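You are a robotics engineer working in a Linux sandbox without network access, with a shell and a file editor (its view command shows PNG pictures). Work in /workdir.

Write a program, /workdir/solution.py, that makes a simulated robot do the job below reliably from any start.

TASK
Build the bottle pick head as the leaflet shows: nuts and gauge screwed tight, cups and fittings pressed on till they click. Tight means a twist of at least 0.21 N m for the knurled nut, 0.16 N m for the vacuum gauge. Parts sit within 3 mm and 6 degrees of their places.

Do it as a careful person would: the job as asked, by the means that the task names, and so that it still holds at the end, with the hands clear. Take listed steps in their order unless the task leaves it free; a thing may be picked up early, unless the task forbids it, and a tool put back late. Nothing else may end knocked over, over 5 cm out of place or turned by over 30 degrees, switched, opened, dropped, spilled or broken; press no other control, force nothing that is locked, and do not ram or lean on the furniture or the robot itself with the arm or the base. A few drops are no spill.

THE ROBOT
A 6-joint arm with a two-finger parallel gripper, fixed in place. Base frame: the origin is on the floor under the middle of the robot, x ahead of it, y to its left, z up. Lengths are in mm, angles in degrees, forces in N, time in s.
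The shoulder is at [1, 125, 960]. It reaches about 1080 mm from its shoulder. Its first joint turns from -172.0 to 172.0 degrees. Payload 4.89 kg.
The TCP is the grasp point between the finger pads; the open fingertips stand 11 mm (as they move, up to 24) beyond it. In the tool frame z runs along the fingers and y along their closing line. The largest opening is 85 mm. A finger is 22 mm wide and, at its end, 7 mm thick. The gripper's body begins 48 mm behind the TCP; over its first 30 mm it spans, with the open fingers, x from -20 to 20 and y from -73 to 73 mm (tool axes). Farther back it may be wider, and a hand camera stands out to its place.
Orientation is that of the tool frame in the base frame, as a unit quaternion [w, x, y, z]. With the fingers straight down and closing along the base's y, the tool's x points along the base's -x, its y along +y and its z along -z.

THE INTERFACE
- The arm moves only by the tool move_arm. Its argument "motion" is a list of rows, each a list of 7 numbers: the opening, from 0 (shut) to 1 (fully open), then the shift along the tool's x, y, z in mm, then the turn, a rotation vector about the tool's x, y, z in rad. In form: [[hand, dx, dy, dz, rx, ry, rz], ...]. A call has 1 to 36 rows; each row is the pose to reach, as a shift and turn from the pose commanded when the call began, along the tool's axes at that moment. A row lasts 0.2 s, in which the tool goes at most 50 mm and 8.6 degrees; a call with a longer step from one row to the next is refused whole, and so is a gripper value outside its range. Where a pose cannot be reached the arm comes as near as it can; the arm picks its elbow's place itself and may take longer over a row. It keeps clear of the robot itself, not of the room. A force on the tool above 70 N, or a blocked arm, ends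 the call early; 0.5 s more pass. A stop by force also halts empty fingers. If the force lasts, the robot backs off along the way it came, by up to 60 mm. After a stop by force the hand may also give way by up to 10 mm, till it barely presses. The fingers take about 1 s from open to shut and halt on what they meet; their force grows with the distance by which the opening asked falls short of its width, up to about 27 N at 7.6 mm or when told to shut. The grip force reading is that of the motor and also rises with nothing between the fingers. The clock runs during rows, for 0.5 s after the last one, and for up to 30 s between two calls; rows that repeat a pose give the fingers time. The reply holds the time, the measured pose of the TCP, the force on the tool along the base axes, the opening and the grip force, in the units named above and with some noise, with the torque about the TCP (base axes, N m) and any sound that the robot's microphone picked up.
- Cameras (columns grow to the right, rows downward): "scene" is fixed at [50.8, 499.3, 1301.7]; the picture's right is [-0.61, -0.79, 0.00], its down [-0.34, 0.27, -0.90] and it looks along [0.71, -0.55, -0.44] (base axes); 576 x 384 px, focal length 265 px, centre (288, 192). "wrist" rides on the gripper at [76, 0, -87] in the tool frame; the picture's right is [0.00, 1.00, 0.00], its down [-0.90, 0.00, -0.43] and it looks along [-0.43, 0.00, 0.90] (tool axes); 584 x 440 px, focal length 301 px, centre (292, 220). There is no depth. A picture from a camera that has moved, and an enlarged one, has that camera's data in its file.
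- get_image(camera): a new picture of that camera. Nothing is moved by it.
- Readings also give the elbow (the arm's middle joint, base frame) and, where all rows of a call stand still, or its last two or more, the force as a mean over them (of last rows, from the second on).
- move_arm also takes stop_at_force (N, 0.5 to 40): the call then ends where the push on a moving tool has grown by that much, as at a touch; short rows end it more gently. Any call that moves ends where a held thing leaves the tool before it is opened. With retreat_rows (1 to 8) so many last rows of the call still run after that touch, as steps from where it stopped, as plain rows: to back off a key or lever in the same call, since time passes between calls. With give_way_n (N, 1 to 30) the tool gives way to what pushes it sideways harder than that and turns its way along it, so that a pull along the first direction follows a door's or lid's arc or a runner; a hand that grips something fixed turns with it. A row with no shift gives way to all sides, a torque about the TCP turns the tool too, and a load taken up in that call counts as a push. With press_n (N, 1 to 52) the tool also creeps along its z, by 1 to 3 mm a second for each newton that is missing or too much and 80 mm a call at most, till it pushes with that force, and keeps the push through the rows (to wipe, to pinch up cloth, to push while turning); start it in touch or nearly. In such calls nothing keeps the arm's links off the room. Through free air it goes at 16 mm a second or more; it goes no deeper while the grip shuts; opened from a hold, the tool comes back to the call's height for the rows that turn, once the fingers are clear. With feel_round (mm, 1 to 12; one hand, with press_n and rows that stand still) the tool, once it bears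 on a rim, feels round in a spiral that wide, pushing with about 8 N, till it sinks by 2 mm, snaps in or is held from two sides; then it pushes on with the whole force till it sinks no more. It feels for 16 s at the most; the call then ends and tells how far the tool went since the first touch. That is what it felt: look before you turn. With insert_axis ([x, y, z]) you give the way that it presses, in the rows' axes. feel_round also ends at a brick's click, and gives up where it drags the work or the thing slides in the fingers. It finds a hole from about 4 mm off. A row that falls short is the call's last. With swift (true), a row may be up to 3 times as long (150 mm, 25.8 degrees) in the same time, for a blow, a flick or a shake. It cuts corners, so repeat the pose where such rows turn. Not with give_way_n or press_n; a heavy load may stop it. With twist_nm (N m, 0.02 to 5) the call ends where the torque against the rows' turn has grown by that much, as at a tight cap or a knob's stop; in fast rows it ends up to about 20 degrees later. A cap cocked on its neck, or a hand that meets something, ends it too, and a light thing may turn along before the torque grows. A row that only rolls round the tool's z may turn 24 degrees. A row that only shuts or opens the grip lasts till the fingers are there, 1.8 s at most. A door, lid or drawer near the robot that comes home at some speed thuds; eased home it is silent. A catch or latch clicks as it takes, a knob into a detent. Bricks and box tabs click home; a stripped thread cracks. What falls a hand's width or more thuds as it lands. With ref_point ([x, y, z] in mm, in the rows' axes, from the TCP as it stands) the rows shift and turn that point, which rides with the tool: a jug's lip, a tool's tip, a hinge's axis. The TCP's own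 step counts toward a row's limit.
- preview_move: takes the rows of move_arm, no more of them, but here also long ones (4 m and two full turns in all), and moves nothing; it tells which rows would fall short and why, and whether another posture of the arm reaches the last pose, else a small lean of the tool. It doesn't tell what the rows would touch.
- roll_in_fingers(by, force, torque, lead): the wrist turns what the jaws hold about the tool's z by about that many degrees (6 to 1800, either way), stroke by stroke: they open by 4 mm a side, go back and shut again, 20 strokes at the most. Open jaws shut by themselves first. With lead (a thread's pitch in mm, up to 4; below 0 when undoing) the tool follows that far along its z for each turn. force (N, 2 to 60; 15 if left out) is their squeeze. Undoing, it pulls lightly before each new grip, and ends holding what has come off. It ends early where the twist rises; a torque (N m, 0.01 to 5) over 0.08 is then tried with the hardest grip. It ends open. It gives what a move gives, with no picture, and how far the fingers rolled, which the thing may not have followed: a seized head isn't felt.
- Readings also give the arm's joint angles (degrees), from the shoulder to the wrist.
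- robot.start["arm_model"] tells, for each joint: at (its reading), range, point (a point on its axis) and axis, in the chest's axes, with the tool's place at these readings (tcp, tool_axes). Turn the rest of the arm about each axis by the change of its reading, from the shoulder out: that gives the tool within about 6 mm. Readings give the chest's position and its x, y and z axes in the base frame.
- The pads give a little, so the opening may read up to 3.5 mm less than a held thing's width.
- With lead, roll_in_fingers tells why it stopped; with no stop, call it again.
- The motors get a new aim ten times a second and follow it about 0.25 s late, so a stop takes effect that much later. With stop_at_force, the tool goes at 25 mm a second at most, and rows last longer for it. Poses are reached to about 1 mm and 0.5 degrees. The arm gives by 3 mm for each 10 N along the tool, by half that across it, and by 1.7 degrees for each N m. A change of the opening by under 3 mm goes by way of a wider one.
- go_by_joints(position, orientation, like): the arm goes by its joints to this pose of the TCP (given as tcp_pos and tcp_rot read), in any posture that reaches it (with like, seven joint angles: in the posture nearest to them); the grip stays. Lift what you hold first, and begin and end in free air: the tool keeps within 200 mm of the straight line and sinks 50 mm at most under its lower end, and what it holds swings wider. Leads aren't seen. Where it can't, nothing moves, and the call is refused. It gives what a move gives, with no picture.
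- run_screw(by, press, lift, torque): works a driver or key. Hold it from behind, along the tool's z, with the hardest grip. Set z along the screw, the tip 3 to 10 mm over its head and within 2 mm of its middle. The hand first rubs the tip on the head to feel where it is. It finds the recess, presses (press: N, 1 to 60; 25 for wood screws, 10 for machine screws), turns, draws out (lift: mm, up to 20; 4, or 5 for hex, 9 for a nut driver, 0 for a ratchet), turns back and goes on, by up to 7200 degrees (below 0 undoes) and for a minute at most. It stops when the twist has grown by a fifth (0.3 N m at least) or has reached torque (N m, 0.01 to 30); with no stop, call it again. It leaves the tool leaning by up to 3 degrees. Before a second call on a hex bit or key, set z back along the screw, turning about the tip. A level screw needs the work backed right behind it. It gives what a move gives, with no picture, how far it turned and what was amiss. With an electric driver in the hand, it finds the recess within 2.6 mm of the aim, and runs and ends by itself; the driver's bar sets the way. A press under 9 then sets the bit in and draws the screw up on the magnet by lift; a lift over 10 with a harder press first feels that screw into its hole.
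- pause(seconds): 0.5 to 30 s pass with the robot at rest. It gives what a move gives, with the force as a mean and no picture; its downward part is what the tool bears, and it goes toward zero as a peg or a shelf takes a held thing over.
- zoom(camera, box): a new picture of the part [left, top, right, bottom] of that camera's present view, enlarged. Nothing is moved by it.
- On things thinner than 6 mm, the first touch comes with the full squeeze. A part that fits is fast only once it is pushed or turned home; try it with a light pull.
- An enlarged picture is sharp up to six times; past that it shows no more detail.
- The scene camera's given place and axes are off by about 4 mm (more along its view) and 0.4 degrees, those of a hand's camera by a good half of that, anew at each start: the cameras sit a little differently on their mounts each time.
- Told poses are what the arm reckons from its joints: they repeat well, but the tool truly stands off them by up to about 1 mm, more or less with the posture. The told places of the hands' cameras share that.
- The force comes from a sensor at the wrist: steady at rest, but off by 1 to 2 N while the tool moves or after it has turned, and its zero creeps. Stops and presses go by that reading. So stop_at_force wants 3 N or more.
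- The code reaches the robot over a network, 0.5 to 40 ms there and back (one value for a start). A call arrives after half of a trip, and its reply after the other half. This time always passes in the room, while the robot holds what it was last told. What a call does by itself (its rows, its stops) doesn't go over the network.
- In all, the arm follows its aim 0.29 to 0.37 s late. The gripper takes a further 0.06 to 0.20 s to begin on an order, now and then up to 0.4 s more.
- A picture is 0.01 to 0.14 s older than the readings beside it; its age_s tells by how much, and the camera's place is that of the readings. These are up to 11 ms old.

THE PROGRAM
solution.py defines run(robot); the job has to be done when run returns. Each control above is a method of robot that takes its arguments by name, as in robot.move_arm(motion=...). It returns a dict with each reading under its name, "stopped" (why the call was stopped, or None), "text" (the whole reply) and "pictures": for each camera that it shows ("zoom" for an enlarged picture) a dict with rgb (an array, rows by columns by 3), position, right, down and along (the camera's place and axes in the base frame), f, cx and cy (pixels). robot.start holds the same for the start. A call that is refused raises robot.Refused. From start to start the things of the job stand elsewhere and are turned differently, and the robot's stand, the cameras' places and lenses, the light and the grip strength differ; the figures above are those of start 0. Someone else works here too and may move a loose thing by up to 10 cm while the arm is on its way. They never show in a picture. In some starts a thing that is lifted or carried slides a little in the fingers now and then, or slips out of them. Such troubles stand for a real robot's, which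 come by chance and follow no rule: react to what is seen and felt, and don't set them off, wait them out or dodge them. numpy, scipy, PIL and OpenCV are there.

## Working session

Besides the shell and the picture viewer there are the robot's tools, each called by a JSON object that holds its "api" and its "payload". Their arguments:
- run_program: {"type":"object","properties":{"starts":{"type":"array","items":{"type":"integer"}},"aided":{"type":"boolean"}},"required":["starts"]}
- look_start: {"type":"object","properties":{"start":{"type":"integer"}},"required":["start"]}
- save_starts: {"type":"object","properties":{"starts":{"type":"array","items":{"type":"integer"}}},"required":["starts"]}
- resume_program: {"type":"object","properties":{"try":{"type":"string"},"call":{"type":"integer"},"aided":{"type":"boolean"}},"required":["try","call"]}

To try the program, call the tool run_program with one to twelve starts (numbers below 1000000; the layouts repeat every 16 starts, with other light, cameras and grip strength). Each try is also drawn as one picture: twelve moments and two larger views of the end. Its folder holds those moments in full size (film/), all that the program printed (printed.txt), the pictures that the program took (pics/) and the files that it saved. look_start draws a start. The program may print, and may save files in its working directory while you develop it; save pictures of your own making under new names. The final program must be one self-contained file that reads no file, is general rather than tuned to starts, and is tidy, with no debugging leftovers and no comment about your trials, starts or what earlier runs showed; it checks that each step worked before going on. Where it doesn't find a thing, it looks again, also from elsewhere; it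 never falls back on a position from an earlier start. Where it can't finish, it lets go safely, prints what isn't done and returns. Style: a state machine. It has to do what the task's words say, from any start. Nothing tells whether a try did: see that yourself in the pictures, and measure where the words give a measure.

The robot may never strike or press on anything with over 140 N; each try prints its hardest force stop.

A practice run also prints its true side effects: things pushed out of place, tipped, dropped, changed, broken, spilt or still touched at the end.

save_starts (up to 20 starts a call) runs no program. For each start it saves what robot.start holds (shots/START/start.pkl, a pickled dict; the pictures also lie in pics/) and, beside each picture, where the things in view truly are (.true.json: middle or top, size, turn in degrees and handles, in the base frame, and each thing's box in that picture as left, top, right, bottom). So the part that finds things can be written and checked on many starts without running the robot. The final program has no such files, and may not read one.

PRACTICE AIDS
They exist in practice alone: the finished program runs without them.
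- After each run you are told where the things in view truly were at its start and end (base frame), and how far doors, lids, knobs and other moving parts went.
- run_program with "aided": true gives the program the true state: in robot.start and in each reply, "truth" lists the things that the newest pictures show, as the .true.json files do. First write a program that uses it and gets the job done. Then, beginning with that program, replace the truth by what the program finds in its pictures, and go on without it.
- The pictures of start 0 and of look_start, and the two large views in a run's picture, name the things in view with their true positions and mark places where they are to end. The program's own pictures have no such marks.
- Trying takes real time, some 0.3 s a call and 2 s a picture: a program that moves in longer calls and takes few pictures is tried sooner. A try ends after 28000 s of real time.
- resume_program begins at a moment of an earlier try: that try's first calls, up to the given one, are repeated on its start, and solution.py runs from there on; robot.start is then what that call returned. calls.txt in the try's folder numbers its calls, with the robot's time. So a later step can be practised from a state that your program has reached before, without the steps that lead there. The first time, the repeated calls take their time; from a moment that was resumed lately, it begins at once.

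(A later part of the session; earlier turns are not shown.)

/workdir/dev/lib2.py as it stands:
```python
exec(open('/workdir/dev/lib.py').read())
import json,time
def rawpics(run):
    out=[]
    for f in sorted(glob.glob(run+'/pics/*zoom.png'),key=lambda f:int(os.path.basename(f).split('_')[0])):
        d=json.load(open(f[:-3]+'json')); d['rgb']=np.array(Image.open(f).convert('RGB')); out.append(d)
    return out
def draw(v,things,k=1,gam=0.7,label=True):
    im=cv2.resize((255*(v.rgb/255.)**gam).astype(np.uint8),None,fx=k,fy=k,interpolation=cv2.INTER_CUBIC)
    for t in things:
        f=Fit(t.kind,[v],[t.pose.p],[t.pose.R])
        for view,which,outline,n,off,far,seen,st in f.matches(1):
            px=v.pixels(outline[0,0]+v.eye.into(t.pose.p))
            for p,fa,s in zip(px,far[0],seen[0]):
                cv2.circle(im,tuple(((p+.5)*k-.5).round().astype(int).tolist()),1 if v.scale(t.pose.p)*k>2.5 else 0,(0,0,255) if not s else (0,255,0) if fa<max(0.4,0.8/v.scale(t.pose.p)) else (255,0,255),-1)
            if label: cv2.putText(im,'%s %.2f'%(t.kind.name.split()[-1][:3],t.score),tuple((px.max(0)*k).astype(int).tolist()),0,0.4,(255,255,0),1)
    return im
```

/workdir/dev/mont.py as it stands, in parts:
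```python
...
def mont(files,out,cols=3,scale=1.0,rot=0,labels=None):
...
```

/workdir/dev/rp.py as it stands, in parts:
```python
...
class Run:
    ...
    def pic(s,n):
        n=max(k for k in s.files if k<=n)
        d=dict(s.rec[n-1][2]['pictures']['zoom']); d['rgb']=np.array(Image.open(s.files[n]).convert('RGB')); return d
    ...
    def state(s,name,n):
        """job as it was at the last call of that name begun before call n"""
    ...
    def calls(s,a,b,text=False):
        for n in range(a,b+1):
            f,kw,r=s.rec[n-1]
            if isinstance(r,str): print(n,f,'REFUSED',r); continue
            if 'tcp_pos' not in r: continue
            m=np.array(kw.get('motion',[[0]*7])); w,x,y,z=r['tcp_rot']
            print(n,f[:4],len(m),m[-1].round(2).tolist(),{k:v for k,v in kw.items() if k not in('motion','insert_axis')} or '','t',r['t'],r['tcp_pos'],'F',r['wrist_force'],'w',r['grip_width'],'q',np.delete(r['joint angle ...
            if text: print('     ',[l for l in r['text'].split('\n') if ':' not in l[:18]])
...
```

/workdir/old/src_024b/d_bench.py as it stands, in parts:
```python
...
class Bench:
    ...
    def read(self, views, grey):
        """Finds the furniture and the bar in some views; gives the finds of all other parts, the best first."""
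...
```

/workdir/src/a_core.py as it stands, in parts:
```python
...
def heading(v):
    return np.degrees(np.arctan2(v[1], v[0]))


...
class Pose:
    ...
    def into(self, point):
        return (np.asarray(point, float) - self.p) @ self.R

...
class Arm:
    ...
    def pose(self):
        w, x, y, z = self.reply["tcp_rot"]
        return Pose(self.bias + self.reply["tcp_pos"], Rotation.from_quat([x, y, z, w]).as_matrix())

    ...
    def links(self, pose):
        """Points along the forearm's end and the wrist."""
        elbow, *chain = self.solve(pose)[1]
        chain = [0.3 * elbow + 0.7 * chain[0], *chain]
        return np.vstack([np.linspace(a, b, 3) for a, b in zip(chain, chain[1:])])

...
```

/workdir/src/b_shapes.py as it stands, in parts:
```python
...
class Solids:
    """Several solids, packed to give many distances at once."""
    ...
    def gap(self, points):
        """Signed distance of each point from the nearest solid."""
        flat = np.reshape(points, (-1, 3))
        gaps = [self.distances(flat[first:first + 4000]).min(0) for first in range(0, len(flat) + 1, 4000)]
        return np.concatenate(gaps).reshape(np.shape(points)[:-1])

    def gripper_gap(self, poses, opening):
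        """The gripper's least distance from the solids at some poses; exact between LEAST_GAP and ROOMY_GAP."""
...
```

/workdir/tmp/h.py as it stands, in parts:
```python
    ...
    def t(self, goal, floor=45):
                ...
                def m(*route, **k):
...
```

{"api": "run_program", "payload": {"starts": [128,130,131,132,133,135,140,142], "aided": true}}

```text
start 128: the program ran to its end; ended at 950 s after 438 calls; force stops 0; side effects: none; picture: runs/029_start128/film.png
truly, at the start (base frame, mm): coil spring middle [603.0, 575.0, 752.0], turned -80.0 degrees; cup stem middle [803.0, 556.0, 790.0], turned -5.0 degrees; coil spring middle [788.0, 339.0, 752.0], turned 152.0 degrees; cup stem middle [798.0, 504.0, 790.0], turned -5.0 degrees; coil spring middle [884.0, 531.0, 752.0], turned 141.0 degrees; cup stem middle [793.0, 453.0, 790.0], turned -5.0 degrees; cup stem middle [788.0, 401.0, 790.0], turned -5.0 degrees; spacer sleeve middle [886.0, 465.0, 754.0], turned -27.0 degrees; spacer sleeve middle [715.0, 462.0, 772.0], turned 118.0 degrees; keeper bar middle [583.0, 189.0, 756.0], turned -95.0 degrees; suction cup middle [681.0, -302.0, 755.0], turned 72.0 degrees; suction cup middle [746.0, -283.0, 754.0], turned -23.0 degrees; suction cup middle [600.0, -193.0, 755.0], turned -8.0 degrees; suction cup middle [840.0, -249.0, 755.0], turned 38.0 degrees; knurled nut middle [557.0, 208.0, 750.0], turned 120.0 degrees; blue air fitting middle [656.0, 129.0, 758.0], turned 95.0 degrees
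truly, at the end (base frame, mm): coil spring middle [603.0, 575.0, 752.0], turned -80.0 degrees; cup stem middle [803.0, 556.0, 790.0], turned -5.0 degrees; coil spring middle [788.0, 339.0, 752.0], turned 152.0 degrees; cup stem middle [798.0, 504.0, 790.0], turned -5.0 degrees; coil spring middle [884.0, 531.0, 752.0], turned 141.0 degrees; cup stem middle [793.0, 453.0, 790.0], turned -5.0 degrees; coil spring middle [680.0, 183.0, 748.0], turned 0.0 degrees; cup stem middle [788.0, 401.0, 790.0], turned -5.0 degrees; spacer sleeve middle [769.0, 289.0, 806.0], turned -71.0 degrees; spacer sleeve middle [769.0, 10.0, 806.0], turned 116.0 degrees; keeper bar middle [583.0, 189.0, 756.0], turned -95.0 degrees; suction cup middle [746.0, -283.0, 754.0], turned -23.0 degrees; suction cup middle [600.0, -193.0, 755.0], turned -8.0 degrees; suction cup middle [840.0, -249.0, 755.0], turned 38.0 degrees; knurled nut middle [557.0, 208.0, 750.0], turned 120.0 degrees; blue air fitting middle [624.0, 139.0, 749.0], turned 88.0 degrees
put: forced
shove: the fingers cannot get at the coil spring
shove: the fingers cannot get at the coil spring
Not done: coil spring, coil spring, coil spring, coil spring, cup stem, cup stem, cup stem, cup stem, keeper bar, knurled nut, knurled nut, suction cup, suction cup, suction cup, suction cup, red air fitting, blue air fitting, vacuum gauge
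cpu 190 wall 751

start 130: the program ran to its end; ended at 2078 s after 755 calls; force stops 0; side effects: none; picture: runs/029_start130/film.png
truly, at the start (base frame, mm): coil spring middle [122.0, 649.0, 748.0], turned 67.0 degrees; cup stem middle [137.0, 936.0, 790.0], turned 45.0 degrees; coil spring middle [30.0, 713.0, 752.0], turned -175.0 degrees; cup stem middle [174.0, 900.0, 790.0], turned 45.0 degrees; cup stem middle [211.0, 863.0, 790.0], turned 45.0 degrees; coil spring middle [236.0, 950.0, 752.0], turned -116.0 degrees; cup stem middle [247.0, 826.0, 790.0], turned 45.0 degrees; spacer sleeve middle [1.0, 945.0, 754.0], turned 10.0 degrees; spacer sleeve middle [38.0, 986.0, 754.0], turned 3.0 degrees; keeper bar middle [262.0, 542.0, 756.0], turned -44.0 degrees; suction cup middle [303.0, 403.0, 755.0], turned -110.0 degrees; suction cup middle [702.0, 361.0, 755.0], turned -47.0 degrees; suction cup middle [455.0, 293.0, 755.0], turned -37.0 degrees; suction cup middle [397.0, 382.0, 755.0], turned -122.0 degrees; knurled nut middle [-38.0, 860.0, 747.0], turned -147.0 degrees; blue air fitting middle [383.0, 509.0, 758.0], turned 83.0 degrees
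truly, at the end (base frame, mm): coil spring middle [350.0, 669.0, 800.0], turned 134.0 degrees; cup stem middle [423.0, 595.0, 816.0], turned 15.0 degrees; coil spring middle [423.0, 596.0, 800.0], turned 154.0 degrees; cup stem middle [386.0, 632.0, 816.0], turned 15.0 degrees; coil spring middle [312.0, 705.0, 800.0], turned 18.0 degrees; cup stem middle [349.0, 669.0, 816.0], turned 30.0 degrees; coil spring middle [386.0, 632.0, 800.0], turned 169.0 degrees; cup stem middle [313.0, 706.0, 816.0], turned 45.0 degrees; spacer sleeve middle [467.0, 551.0, 806.0], turned -6.0 degrees; spacer sleeve middle [269.0, 750.0, 806.0], turned -26.0 degrees; keeper bar middle [368.0, 651.0, 824.0], turned -45.0 degrees; suction cup middle [349.0, 669.0, 868.0], turned -65.0 degrees; suction cup middle [423.0, 595.0, 868.0], turned 53.0 degrees; suction cup middle [386.0, 632.0, 868.0], turned 9.0 degrees; suction cup middle [313.0, 706.0, 868.0], turned -107.0 degrees; knurled nut middle [467.0, 551.0, 835.0], turned -120.0 degrees
put: forced
put: forced
put: forced
The pick head is built.
cpu 181 wall 1397

start 131: the program ran to its end; ended at 2122 s after 792 calls; force stops 0; side effects: none; picture: runs/029_start131/film.png
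truly, at the start (base frame, mm): coil spring middle [479.0, -143.0, 752.0], turned 71.0 degrees; cup stem middle [590.0, 88.0, 790.0], turned 0.0 degrees; cup stem middle [590.0, 36.0, 790.0], turned 0.0 degrees; coil spring middle [539.0, -114.0, 752.0], turned -120.0 degrees; cup stem middle [590.0, -16.0, 790.0], turned 0.0 degrees; coil spring middle [636.0, 89.0, 752.0], turned 13.0 degrees; cup stem middle [590.0, -68.0, 790.0], turned 0.0 degrees; spacer sleeve middle [612.0, 150.0, 754.0], turned -142.0 degrees; spacer sleeve middle [391.0, -92.0, 754.0], turned -89.0 degrees; keeper bar middle [405.0, -300.0, 756.0], turned -90.0 degrees; suction cup middle [447.0, -431.0, 755.0], turned -157.0 degrees; suction cup middle [343.0, -499.0, 755.0], turned 117.0 degrees; suction cup middle [620.0, -749.0, 755.0], turned 120.0 degrees; suction cup middle [498.0, -517.0, 773.0], turned -102.0 degrees; knurled nut middle [460.0, 101.0, 765.0], turned -161.0 degrees; knurled nut middle [633.0, -315.0, 747.0], turned -173.0 degrees
truly, at the end (base frame, mm): coil spring middle [570.0, -326.0, 800.0], turned 26.0 degrees; cup stem middle [570.0, -379.0, 816.0], turned 9.0 degrees; coil spring middle [569.0, -221.0, 800.0], turned -122.0 degrees; cup stem middle [570.0, -326.0, 816.0], turned 0.0 degrees; coil spring middle [570.0, -274.0, 800.0], turned -75.0 degrees; cup stem middle [570.0, -274.0, 816.0], turned 0.0 degrees; coil spring middle [570.0, -379.0, 800.0], turned -29.0 degrees; cup stem middle [570.0, -222.0, 816.0], turned 0.0 degrees; spacer sleeve middle [570.0, -159.0, 806.0], turned -171.0 degrees; spacer sleeve middle [570.0, -441.0, 806.0], turned -179.0 degrees; keeper bar middle [570.0, -300.0, 824.0], turned -90.0 degrees; suction cup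 middle [570.0, -274.0, 868.0], turned -142.0 degrees; suction cup middle [570.0, -326.0, 868.0], turned 120.0 degrees; suction cup middle [570.0, -379.0, 868.0], turned 90.0 degrees; suction cup middle [570.0, -222.0, 868.0], turned -6.0 degrees; knurled nut middle [570.0, -440.0, 835.0], turned 144.0 degrees
pick: the knurled nut seems to have moved
look: the knurled nut is no longer where it was
put: forced
put: forced
The pick head is built.
cpu 187 wall 1449

start 132: the program ran to its end; ended at 1814 s after 631 calls; force stops 0; side effects: none; picture: runs/029_start132/film.png
truly, at the start (base frame, mm): coil spring middle [707.0, 504.0, 752.0], turned 61.0 degrees; cup stem middle [715.0, 438.0, 790.0], turned 10.0 degrees; coil spring middle [806.0, 413.0, 752.0], turned 162.0 degrees; cup stem middle [724.0, 387.0, 790.0], turned 10.0 degrees; cup stem middle [733.0, 335.0, 790.0], turned 10.0 degrees; coil spring middle [588.0, 134.0, 748.0], turned -87.0 degrees; cup stem middle [742.0, 284.0, 790.0], turned 10.0 degrees; spacer sleeve middle [830.0, 313.0, 754.0], turned -136.0 degrees; spacer sleeve middle [554.0, 504.0, 754.0], turned -145.0 degrees; keeper bar middle [555.0, 50.0, 756.0], turned -90.0 degrees; suction cup middle [575.0, -136.0, 756.0], turned 37.0 degrees; suction cup middle [610.0, 38.0, 755.0], turned 121.0 degrees; suction cup middle [696.0, -331.0, 773.0], turned 156.0 degrees; suction cup middle [818.0, -184.0, 755.0], turned -151.0 degrees; knurled nut middle [533.0, 442.0, 747.0], turned -142.0 degrees; blue air fitting middle [563.0, -283.0, 758.0], turned -43.0 degrees
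truly, at the end (base frame, mm): coil spring middle [720.0, -28.0, 800.0], turned 15.0 degrees; cup stem middle [720.0, -29.0, 816.0], turned -6.0 degrees; coil spring middle [720.0, 24.0, 800.0], turned 132.0 degrees; cup stem middle [720.0, 24.0, 816.0], turned -5.0 degrees; coil spring middle [720.0, 76.0, 800.0], turned 83.0 degrees; cup stem middle [720.0, 76.0, 816.0], turned -5.0 degrees; coil spring middle [720.0, 128.0, 800.0], turned -89.0 degrees; cup stem middle [720.0, 128.0, 816.0], turned 10.0 degrees; spacer sleeve middle [720.0, 190.0, 806.0], turned -136.0 degrees; spacer sleeve middle [719.0, -90.0, 806.0], turned -145.0 degrees; keeper bar middle [720.0, 50.0, 824.0], turned -90.0 degrees; suction cup middle [720.0, 24.0, 868.0], turned 27.0 degrees; suction cup middle [721.0, 76.0, 869.0], turned 171.0 degrees; suction cup middle [720.0, -29.0, 868.0], turned 111.0 degrees; suction cup middle [720.0, 128.0, 868.0], turned -37.0 degrees; knurled nut middle [720.0, -90.0, 835.0], turned 151.0 degrees
put: forced
put: forced
put: forced
put: forced
The pick head is built.
cpu 130 wall 1211

start 133: the program ran to its end; ended at 1937 s after 711 calls; force stops 0; side effects: none; picture: runs/029_start133/film.png
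truly, at the start (base frame, mm): cup stem middle [723.0, 527.0, 790.0], turned -3.0 degrees; coil spring middle [659.0, 511.0, 770.0], turned 24.0 degrees; cup stem middle [720.0, 475.0, 790.0], turned -3.0 degrees; coil spring middle [534.0, 555.0, 752.0], turned 0.0 degrees; cup stem middle [717.0, 423.0, 790.0], turned -3.0 degrees; coil spring middle [462.0, 512.0, 752.0], turned 76.0 degrees; cup stem middle [715.0, 371.0, 790.0], turned -3.0 degrees; spacer sleeve middle [458.0, 367.0, 754.0], turned -15.0 degrees; spacer sleeve middle [649.0, 638.0, 754.0], turned 92.0 degrees; keeper bar middle [505.0, 200.0, 756.0], turned -90.0 degrees; suction cup middle [567.0, 149.0, 755.0], turned 168.0 degrees; suction cup middle [543.0, -83.0, 773.0], turned -150.0 degrees; suction cup middle [710.0, -113.0, 773.0], turned -55.0 degrees; suction cup middle [522.0, 15.0, 755.0], turned -117.0 degrees; knurled nut middle [786.0, 499.0, 747.0], turned 58.0 degrees; blue air fitting middle [547.0, -286.0, 758.0], turned -72.0 degrees
truly, at the end (base frame, mm): coil spring middle [670.0, 279.0, 800.0], turned -138.0 degrees; cup stem middle [670.0, 122.0, 816.0], turned -17.0 degrees; coil spring middle [670.0, 226.0, 800.0], turned -35.0 degrees; cup stem middle [670.0, 174.0, 816.0], turned -18.0 degrees; coil spring middle [670.0, 122.0, 800.0], turned -30.0 degrees; cup stem middle [670.0, 226.0, 816.0], turned -17.0 degrees; coil spring middle [670.0, 174.0, 800.0], turned 31.0 degrees; cup stem middle [670.0, 279.0, 816.0], turned -3.0 degrees; spacer sleeve middle [670.0, 61.0, 806.0], turned -15.0 degrees; spacer sleeve middle [670.0, 340.0, 806.0], turned 112.0 degrees; keeper bar middle [670.0, 201.0, 824.0], turned -90.0 degrees; suction cup middle [670.0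, 226.0, 868.0], turned -147.0 degrees; suction cup middle [670.0, 174.0, 868.0], turned -104.0 degrees; suction cup middle [670.0, 279.0, 868.0], turned -41.0 degrees; suction cup middle [670.0, 122.0, 868.0], turned 143.0 degrees; knurled nut middle [670.0, 60.0, 835.0], turned 35.0 degrees
put: forced
put: forced
pick: the suction cup seems to have moved
look: the suction cup is no longer where it was
put: forced
put: forced
The pick head is built.
cpu 150 wall 1296

start 135: the program ran to its end; ended at 2026 s after 723 calls; force stops 0; side effects: none; picture: runs/029_start135/film.png
truly, at the start (base frame, mm): coil spring middle [274.0, 528.0, 752.0], turned 61.0 degrees; cup stem middle [280.0, 834.0, 790.0], turned 40.0 degrees; coil spring middle [313.0, 891.0, 752.0], turned 46.0 degrees; cup stem middle [313.0, 794.0, 790.0], turned 40.0 degrees; cup stem middle [346.0, 754.0, 790.0], turned 40.0 degrees; coil spring middle [219.0, 555.0, 752.0], turned -42.0 degrees; cup stem middle [380.0, 714.0, 790.0], turned 40.0 degrees; spacer sleeve middle [456.0, 709.0, 754.0], turned -74.0 degrees; spacer sleeve middle [412.0, 680.0, 754.0], turned -33.0 degrees; keeper bar middle [428.0, 428.0, 756.0], turned -45.0 degrees; suction cup middle [797.0, 438.0, 755.0], turned 164.0 degrees; suction cup middle [661.0, 275.0, 773.0], turned 130.0 degrees; suction cup middle [585.0, 323.0, 755.0], turned -153.0 degrees; suction cup middle [646.0, 168.0, 755.0], turned 53.0 degrees; knurled nut middle [317.0, 668.0, 765.0], turned -98.0 degrees; blue air fitting middle [716.0, 462.0, 758.0], turned -148.0 degrees
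truly, at the end (base frame, mm): coil spring middle [526.0, 563.0, 800.0], turned 46.0 degrees; cup stem middle [600.0, 489.0, 816.0], turned 24.0 degrees; coil spring middle [600.0, 489.0, 800.0], turned 15.0 degrees; cup stem middle [563.0, 526.0, 816.0], turned 25.0 degrees; coil spring middle [489.0, 600.0, 800.0], turned 109.0 degrees; cup stem middle [526.0, 563.0, 816.0], turned 25.0 degrees; coil spring middle [563.0, 526.0, 800.0], turned -72.0 degrees; cup stem middle [489.0, 600.0, 816.0], turned 40.0 degrees; spacer sleeve middle [644.0, 445.0, 806.0], turned -71.0 degrees; spacer sleeve middle [445.0, 644.0, 806.0], turned -122.0 degrees; keeper bar middle [545.0, 545.0, 824.0], turned -45.0 degrees; suction cup middle [526.0, 563.0, 868.0], turned -106.0 degrees; suction cup middle [563.0, 526.0, 868.0], turned 114.0 degrees; suction cup middle [489.0, 600.0, 869.0], turned -152.0 degrees; suction cup middle [600.0, 489.0, 868.0], turned 92.0 degrees; knurled nut middle [446.0, 643.0, 835.0], turned -18.0 degrees
put: forced
put: forced
put: forced
put: forced
The pick head is built.
cpu 166 wall 1302

start 140: the program ran to its end; ended at 2358 s after 868 calls; force stops 0; side effects: none; picture: runs/029_start140/film.png
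truly, at the start (base frame, mm): coil spring middle [773.0, 311.0, 752.0], turned -139.0 degrees; cup stem middle [734.0, 580.0, 790.0], turned 1.0 degrees; cup stem middle [736.0, 528.0, 790.0], turned 1.0 degrees; coil spring middle [579.0, 303.0, 772.0], turned -145.0 degrees; cup stem middle [737.0, 476.0, 790.0], turned 1.0 degrees; coil spring middle [579.0, 203.0, 772.0], turned 41.0 degrees; cup stem middle [738.0, 424.0, 790.0], turned 1.0 degrees; spacer sleeve middle [799.0, 428.0, 754.0], turned -94.0 degrees; spacer sleeve middle [600.0, 583.0, 772.0], turned -87.0 degrees; keeper bar middle [578.0, 209.0, 756.0], turned -84.0 degrees; suction cup middle [512.0, 15.0, 755.0], turned 62.0 degrees; suction cup middle [722.0, -34.0, 773.0], turned -92.0 degrees; suction cup middle [879.0, -84.0, 755.0], turned -80.0 degrees; suction cup middle [657.0, -133.0, 773.0], turned 119.0 degrees; knurled nut middle [531.0, 404.0, 747.0], turned -69.0 degrees; blue air fitting middle [666.0, -297.0, 758.0], turned -24.0 degrees
truly, at the end (base frame, mm): coil spring middle [720.0, 124.0, 800.0], turned -75.0 degrees; cup stem middle [720.0, 72.0, 816.0], turned -29.0 degrees; coil spring middle [720.0, 176.0, 800.0], turned 16.0 degrees; cup stem middle [720.0, 124.0, 816.0], turned -14.0 degrees; coil spring middle [720.0, 71.0, 800.0], turned -160.0 degrees; cup stem middle [720.0, 176.0, 816.0], turned -15.0 degrees; coil spring middle [720.0, 229.0, 800.0], turned 39.0 degrees; cup stem middle [720.0, 228.0, 816.0], turned -14.0 degrees; spacer sleeve middle [721.0, 290.0, 806.0], turned -80.0 degrees; spacer sleeve middle [720.0, 10.0, 806.0], turned -58.0 degrees; keeper bar middle [720.0, 150.0, 824.0], turned -90.0 degrees; suction cup middle [720.0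, 176.0, 868.0], turned 173.0 degrees; suction cup middle [720.0, 228.0, 868.0], turned 145.0 degrees; suction cup middle [720.0, 124.0, 868.0], turned 34.0 degrees; suction cup middle [720.0, 72.0, 868.0], turned 167.0 degrees; knurled nut middle [720.0, 10.0, 835.0], turned -85.0 degrees
check: the coil spring did not stay on its seat
put: forced
put: forced
put: forced
put: forced
put: forced
put: forced
put: forced
put: forced
The pick head is built.
cpu 187 wall 1588

start 142: the program ran to its end; ended at 2716 s after 1114 calls; force stops 0; side effects: none; picture: runs/029_start142/film.png
truly, at the start (base frame, mm): coil spring middle [572.0, 486.0, 752.0], turned 112.0 degrees; cup stem middle [801.0, 486.0, 790.0], turned 13.0 degrees; coil spring middle [524.0, 444.0, 752.0], turned 114.0 degrees; cup stem middle [812.0, 435.0, 790.0], turned 13.0 degrees; coil spring middle [482.0, 104.0, 752.0], turned -10.0 degrees; cup stem middle [824.0, 384.0, 790.0], turned 13.0 degrees; cup stem middle [835.0, 333.0, 790.0], turned 13.0 degrees; spacer sleeve middle [820.0, 157.0, 754.0], turned -79.0 degrees; spacer sleeve middle [668.0, 367.0, 754.0], turned 179.0 degrees; keeper bar middle [540.0, 59.0, 756.0], turned -90.0 degrees; suction cup middle [615.0, -416.0, 755.0], turned -76.0 degrees; suction cup middle [630.0, -277.0, 755.0], turned 113.0 degrees; suction cup middle [839.0, -199.0, 773.0], turned -180.0 degrees; suction cup middle [523.0, -273.0, 755.0], turned -128.0 degrees; blue air fitting middle [599.0, 44.0, 758.0], turned 60.0 degrees; knurled nut middle [597.0, 231.0, 747.0], turned 78.0 degrees
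truly, at the end (base frame, mm): coil spring middle [720.0, 24.0, 800.0], turned 67.0 degrees; cup stem middle [720.0, -28.0, 816.0], turned -4.0 degrees; coil spring middle [720.0, 77.0, 800.0], turned 84.0 degrees; cup stem middle [720.0, 24.0, 816.0], turned -2.0 degrees; coil spring middle [720.0, 128.0, 800.0], turned -11.0 degrees; cup stem middle [720.0, 77.0, 816.0], turned -3.0 degrees; coil spring middle [719.0, -29.0, 800.0], turned 131.0 degrees; cup stem middle [720.0, 128.0, 816.0], turned -3.0 degrees; spacer sleeve middle [720.0, 190.0, 806.0], turned -78.0 degrees; spacer sleeve middle [720.0, -90.0, 806.0], turned 155.0 degrees; keeper bar middle [720.0, 50.0, 824.0], turned -90.0 degrees; suction cup middle [720.0, -28.0, 868.0], turned -76.0 degrees; suction cup middle [720.0, 77.0, 868.0], turned 173.0 degrees; suction cup middle [720.0, 128.0, 868.0], turned 78.0 degrees; suction cup middle [720.0, 24.0, 868.0], turned -128.0 degrees; knurled nut middle [720.0, -90.0, 835.0], turned -20.0 degrees
put: forced
put: forced
pick: the arm did not get where it should (stopped in row 4: the force on the tool changed by as much as was asked; the commanded pose now lies on the row's line, as far along as the tool got)
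pick: the arm did not get where it should (stopped in row 5: the force on the tool changed by as much as was asked; the commanded pose now lies on the row's line, as far along as the tool got)
pick: the arm did not get where it should (stopped in row 7: the force on the tool changed by as much as was asked; the commanded pose now lies on the row's line, as far along as the tool got)
put: forced
shove: the fingers cannot get at the blue air fitting
shove: the fingers cannot get at the blue air fitting
shove: the fingers cannot get at the blue air fitting
shove: the fingers cannot get at the blue air fitting
shove: the fingers cannot get at the blue air fitting
shove: the fingers cannot get at the blue air fitting
shove: the fingers cannot get at the blue air fitting
shove: the fingers cannot get at the blue air fitting
shove: the fingers cannot get at the blue air fitting
shove: the fingers cannot get at the blue air fitting
Not done: blue air fitting, vacuum gauge
cpu 418 wall 1886
```

```bash
cd /workdir; ./lg 128 95 330 150 | grep -vE "survey|examine" | head -40; echo; ./lg 142 0 9999 150 | grep -A14 "FORCED DROP blue"; ./tb 140 4 1 150; ./lg 142 0 9999 150 | grep -B3 "TROUBLE pick"
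```

```text
#95 hold slid=False [-0.3 0. 16.9] slant 0.1 | still s0.58 
#98 > move stop_=3.5 | row 33: touch | F [0.1, -0.1, 0.3] w 18.9 
#98 lower True off [-0.4 -0.1 0.2] lean 0 
#108 PLAN spring [-44.9 -93.1 -39.2] tilt 0 s0.68 cost 3.0 lean 0 hold [-3. 0. 20.3] slant 0 open 29 -> SEAT 
#114 FORCED DROP coil spring [-24. -9.1 23.5]
#115 TROUBLE put forced
#128 SEARCH [10. 34. 44.]: spring [-43.9 -43.7 -45.9] tilt 89 s0.46; spring [82.3 -81.4 -29.6] tilt 86 s0.34; spring [-27.3 79.4 -36.5] tilt 86 s0.24;
#132 PLAN spring [-43.8 -43.5 -44.1] tilt 89 s0.55 shove (8s)
#132 SHOVE [0. 24. 0.] lean 22 cost 12.3 
#149 SEARCH [-44. -20. -44.]: spring [-43.1 -27.9 -45.9] tilt 89 s0.43; spring [-33.4 -32. -33.8] tilt 58 s0.21; spring [-30.5 -15.9 -31.2] tilt 34 s0
#153 PLAN spring [-42.9 -27.9 -44.1] tilt 83 s0.53 shove (6s)
#153 SHOVE None 
#153 TROUBLE shove the fingers cannot get at the coil spring
#161 PLAN spring [-42.7 -27.9 -45.] tilt 83 s0.51 shove (7s)
#161 SHOVE None 
#161 TROUBLE shove the fingers cannot get at the coil spring
#211 PLAN spring [-42.9 -28.5 -44.1] tilt 88 s0.54 shove (6s)
#211 SHOVE [-0. -24. 0.] lean 22 cost 12.4 
#228 SEARCH [-43. -52. -44.]: spring [-41.8 -39.5 -46.1] tilt 89 s0.41; spring [-32.3 -52.4 -29.7] tilt 35 s0.17; spring [-32.3 -25.7 -35.5] tilt 86 s
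#236 PLAN spring [-41.6 -40. -43.8] tilt 85 s0.50 shove (7s)
#236 SHOVE [0. 24. 0.] lean 22 cost 12.7 
#253 SEARCH [-42. -16. -44.]: spring [-42.3 -20.7 -46.5] tilt 89 s0.36; spring [-31.8 -33.9 -29.4] tilt 32 s0.20; spring [-30.7 -13.9 -30.8] tilt 64 s
#261 PLAN spring [-41.8 -20.6 -43.6] tilt 87 s0.51 shove (6s)
#261 SHOVE [0. 24. 0.] lean 22 cost 12.5 
#278 SEARCH [-42. 3. -44.]: spring [-39.6 -4.9 -46.3] tilt 88 s0.40; spring [-30.5 -17.8 -31.6] tilt 30 s0.20; spring [-31. 10.1 -30.7] tilt 37 s0.19;
#286 PLAN spring [-39.8 -5. -43.8] tilt 86 s0.52 shove (6s)
#286 SHOVE [-0. -24. 0.] lean 22 cost 12.7 
#303 SEARCH [-40. -29. -44.]: spring [-39.4 -20.5 -46.2] tilt 88 s0.41; spring [-30.4 -14.1 -31.5] tilt 65 s0.22; spring [-30. -34. -31.9] tilt 32 s0.
#311 PLAN spring [-39.1 -20.5 -44.5] tilt 88 s0.54 shove (7s)
#311 SHOVE [0. 24. 0.] lean 40 cost 14.0 
#329 SEARCH [-39. 4. -45.]: spring [-39.4 -1.4 -46.4] tilt 88 s0.39; spring [-30.7 8.1 -31.2] tilt 63 s0.18; spring [-30.9 -18.5 -31.8] tilt 30 s0.17;

#589 FORCED DROP blue air fitting [-50.8 19.7 30.]
#590 TROUBLE put forced
#597 examine fitting [-0. 85. 7.] tilt 0 s0.00 -> None 
#609 SEARCH [-19. 59. 59.]: fitting [-51.8 56.3 -43.] tilt 91 s0.49; fitting [39.3 -12.3 54.3] tilt 176 s0.22; fitting [41.4 -101.9 45.4] tilt 92 s0.2
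#613 examine fitting [-51.8 56.3 -43.] tilt 91 s0.49 -> [-0. -0. 0.] tilt 91 s0.57 
#613 PLAN fitting [-51.8 56.2 -43.] tilt 91 s0.57 shove (9s)
#613 SHOVE [0. 168. 0.] lean 0 cost 6.9 
#631 SEARCH [-52. 224. -43.]: fitting [-26.9 147.2 -43.3] tilt 90 s0.42; fitting [39.4 67.4 45.] tilt 87 s0.24; fitting [59.1 117.7 45.2] tilt 89 s0.2
#635 examine fitting [-26.9 147.2 -43.3] tilt 90 s0.42 -> [0.2 -0.4 -0.1] tilt 90 s0.53 
#639 examine fitting [-26.6 146.8 -43.4] tilt 90 s0.53 -> [0.2 0.3 0.] tilt 91 s0.56 
#639 PLAN fitting [-26.4 147.1 -43.4] tilt 91 s0.56 shove (7s)
#639 SHOVE [9.2 -22.2 0.] lean 40 cost 18.6 
#656 SEARCH [-17. 125. -43.]: fitting [50.7 -10.6 107.5] tilt 26 s0.25; fitting [52.2 40.2 105.9] tilt 148 s0.23; fitting [46.1 2.8 45.7] tilt 87 s0.2
#662 examine fitting [50.7 -10.6 107.5] tilt 26 s0.25 -> None 
#668 examine fitting [52.2 40.2 105.9] tilt 148 s0.23 -> None 
#152 hold slid=False [-3.1 -0.3 24.7] slant 7.2 | still s0.58 
#155 > move stop_=3.5 | row 10: touch | F [0.2, -0.1, 0.3] w 15.6 
#155 lower True off [-0.5 0. -0.] lean 7 
#163 examine spring [50. -26. 8.3] tilt 0 s0.00 -> None 
#163 TROUBLE check the coil spring did not stay on its seat
#425 examine cup [201.6 25.8 -37.8] tilt 56 s0.56 -> [0.1 -0.3 0.3] tilt 57 s0.61 
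#425 PLAN cup [201.7 25.5 -37.5] tilt 57 s0.61 cost 3.9 lean 27 hold [3.3 0. 22.1] slant 30 open 46 -> SEAT 
#428 > move stop_=6 | row 4: touch | F [-0.1, -0.6, -0.5] w 45.9 
#428 TROUBLE pick the arm did not get where it should (stopped in row 4: the force on the tool changed by as much as was asked; the commanded pose now
#433 examine cup [201.7 25.5 -37.5] tilt 57 s0.61 -> [-0.1 -0.1 0.1] tilt 57 s0.61 
#433 PLAN cup [201.6 25.5 -37.4] tilt 57 s0.61 cost 4.2 lean 27 hold [-3.3 0. 22.1] slant 30 open 46 -> SEAT 
#436 > move stop_=6 | row 5: touch | F [-0.2, -0.3, 0.1] w 45.9 
#436 TROUBLE pick the arm did not get where it should (stopped in row 5: the force on the tool changed by as much as was asked; the commanded pose now
#441 examine cup [201.6 25.5 -37.4] tilt 57 s0.61 -> [-0. -0. -0.] tilt 58 s0.69 
#441 PLAN cup [201.6 25.5 -37.5] tilt 58 s0.69 cost 10.0 lean 28 hold [3.3 0. 22.1] slant 30 open 46 -> SEAT 
#444 > move stop_=6 | row 7: touch | F [0.1, -0.2, -0.2] w 45.9 
#444 TROUBLE pick the arm did not get where it should (stopped in row 7: the force on the tool changed by as much as was asked; the commanded pose now
```

```bash
cd /workdir && ./lg 140 140 153 150; cat > tmp/t50.py <<'E'
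exec(open('/workdir/dev/rp.py').read())
a=[Run(128).pic(130)['rgb']]; R=Run(142); a+=[R.pic(n)['rgb'] for n in (611,427,425)]; R.calls(428,429); R.calls(436,437); R.calls(444,444); print(R.rec[427][2]['text'][-420:])
job,_,_=R.state('Job.pick',426); B=job.bench; S=Solids(B.furniture['leaflet']); print(B.frame.into(B.furniture['leaflet'][1].pose.p),heading(B.furniture['leaflet'][1].pose.R[:,0]@B.frame.R),[S.gripper_gap([q],46) for q in job.stance.way],job.stance.pose.R.T@B.frame.R, S.gap(job.arm.links(job.stance.pose)).min())
R=Run(140); a+=[R.pic(n)['rgb'] for n in (150,152)]
for n in (149,150,152): print([(t['centre'],t['tilt']) for t in R.rec[n-1][2]['truth'] if 'spring' in t['name'] and t['centre'][2]>810],R.rec[n-1][2].get('tcp_pos'))
mont([(255*(x/255.)**.7).astype(np.uint8) for x in a],'/workdir/tmp/m.png',3,.7)
E
python tmp/t50.py
```

```text
#143 examine spring [102.6 161. -39.3] tilt 1 s0.68 -> [0.2 -0.2 0.5] tilt 0 s0.67 
#143 PLAN spring [102.8 160.8 -38.8] tilt 0 s0.67 cost 1.7 lean 0 hold [0. 0. 20.3] slant 0 open 29 -> SEAT 
#150 hold slid=True [-3.2 -0.3 24.7] slant 7.1 | still s0.41 
#152 hold slid=False [-3.1 -0.3 24.7] slant 7.2 | still s0.58 
428 move 12 [0.54, 0.04, -0.03, 32.79, 0.0, 0.0, -0.0] {'stop_at_force': 6} t 1214.6 [875.8, 101.7, 798.1] F [-0.1, -0.6, -0.5] w 45.9 q [5, 63, 46, 101, 116, -74] stopped in row 4: the force on the tool changed by as much as was aske
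429 move 11 [0.54, -0.0, -0.0, -45.0, 0.0, 0.0, 0.0] {'stop_at_force': 15} t 1217.4 [879.1, 122.4, 838.5] F [-0.3, 0.0, 0.1] w 45.9 q [6, 62, 41, 95, 116, -72] 
436 move 12 [0.54, 0.24, -0.01, 32.59, -0.0, 0.0, 0.0] {'stop_at_force': 6} t 1231.5 [875.6, 99.6, 793.7] F [-0.2, -0.3, 0.1] w 45.9 q [5, 63, 46, 102, 117, 106] stopped in row 5: the force on the tool changed by as much as was aske
437 move 11 [0.54, 0.0, -0.0, -45.0, 0.0, 0.0, 0.0] {'stop_at_force': 15} t 1234.3 [879.0, 119.9, 833.6] F [0.6, -0.2, 0.0] w 45.9 q [6, 63, 41, 95, 116, 108] 
444 move 11 [0.54, -0.13, 0.27, 32.41, -0.0, 0.0, -0.0] {'stop_at_force': 6} t 1250.7 [874.0, 96.5, 787.2] F [0.1, -0.2, -0.2] w 45.9 q [5, 63, 47, 103, 116, -74] stopped in row 7: the force on the tool changed by as much as was aske
idth: 45.9
grasp_force: 0.0
joint angles: [5.1, 63.1, 0.0, 45.7, 101.4, 115.8, -73.5]
elbow: [437.0, 41.1, 1153.0]
joints allow a turn about the tool's z of: [240.0, -100.0]
chest position: [0.0, 0.1, 960.2]
chest axes: [[1.0, 0.0, 0.0], [0.0, 1.0, 0.0], [0.0, 0.0, 1.0]]
stopped in row 4: the force on the tool changed by as much as was asked; the commanded pose now lies on the row's line, as far along as the tool got
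[401.49 -82.6  -37.  ] 10.5 [np.float32(33.842495), np.float32(38.886078), np.float32(44.889343), np.float32(58.86917), np.float32(78.44092)] [[-0.15 -0.88  0.46]
 [-0.99  0.17  0.  ]
 [-0.08 -0.45 -0.89]] 161.44112
[([720.0, 124.0, 825.0], 0)] [719.2, 123.9, 846.2]
[([720.0, 124.0, 825.0], 0)] None
[([717.0, 125.0, 830.0], 7)] None
```

View /workdir/tmp/m.png

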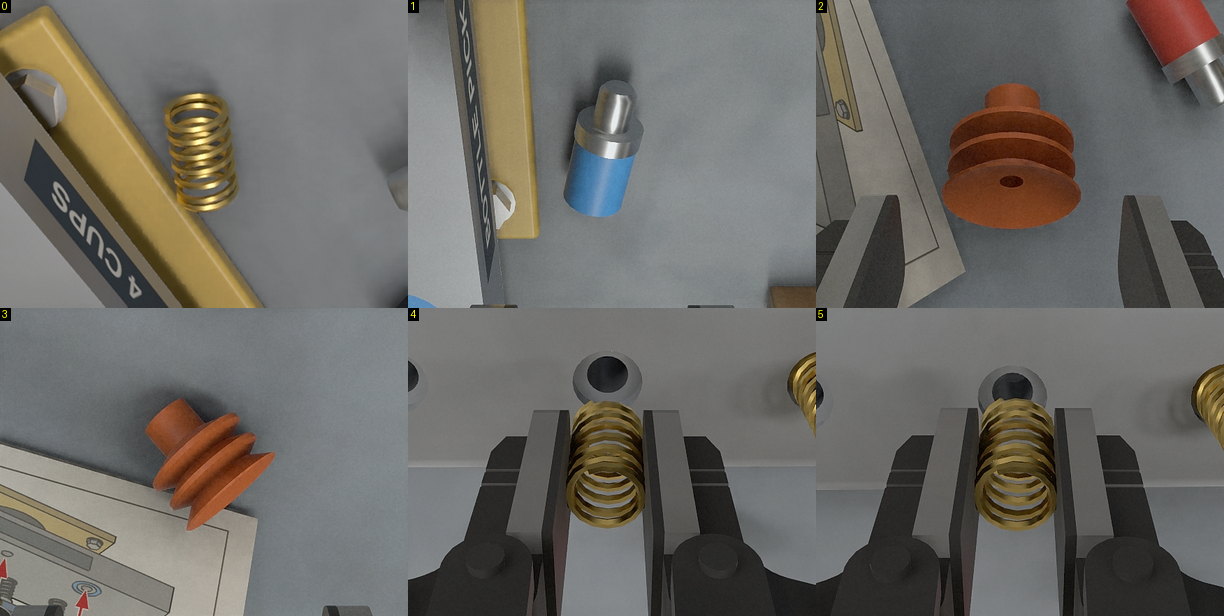

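```bash
cd /workdir && ls && wc -l src/*.py
```

```text
build.sh
dev
lg
old
pics
runs
shots
sm
solution.py
src
start0
tb
tmp
   253 src/a_core.py
   332 src/b_shapes.py
   421 src/c_vision.py
   158 src/d_bench.py
   356 src/e_plan.py
   273 src/f_skills.py
   279 src/g_job.py
  2072 total
```

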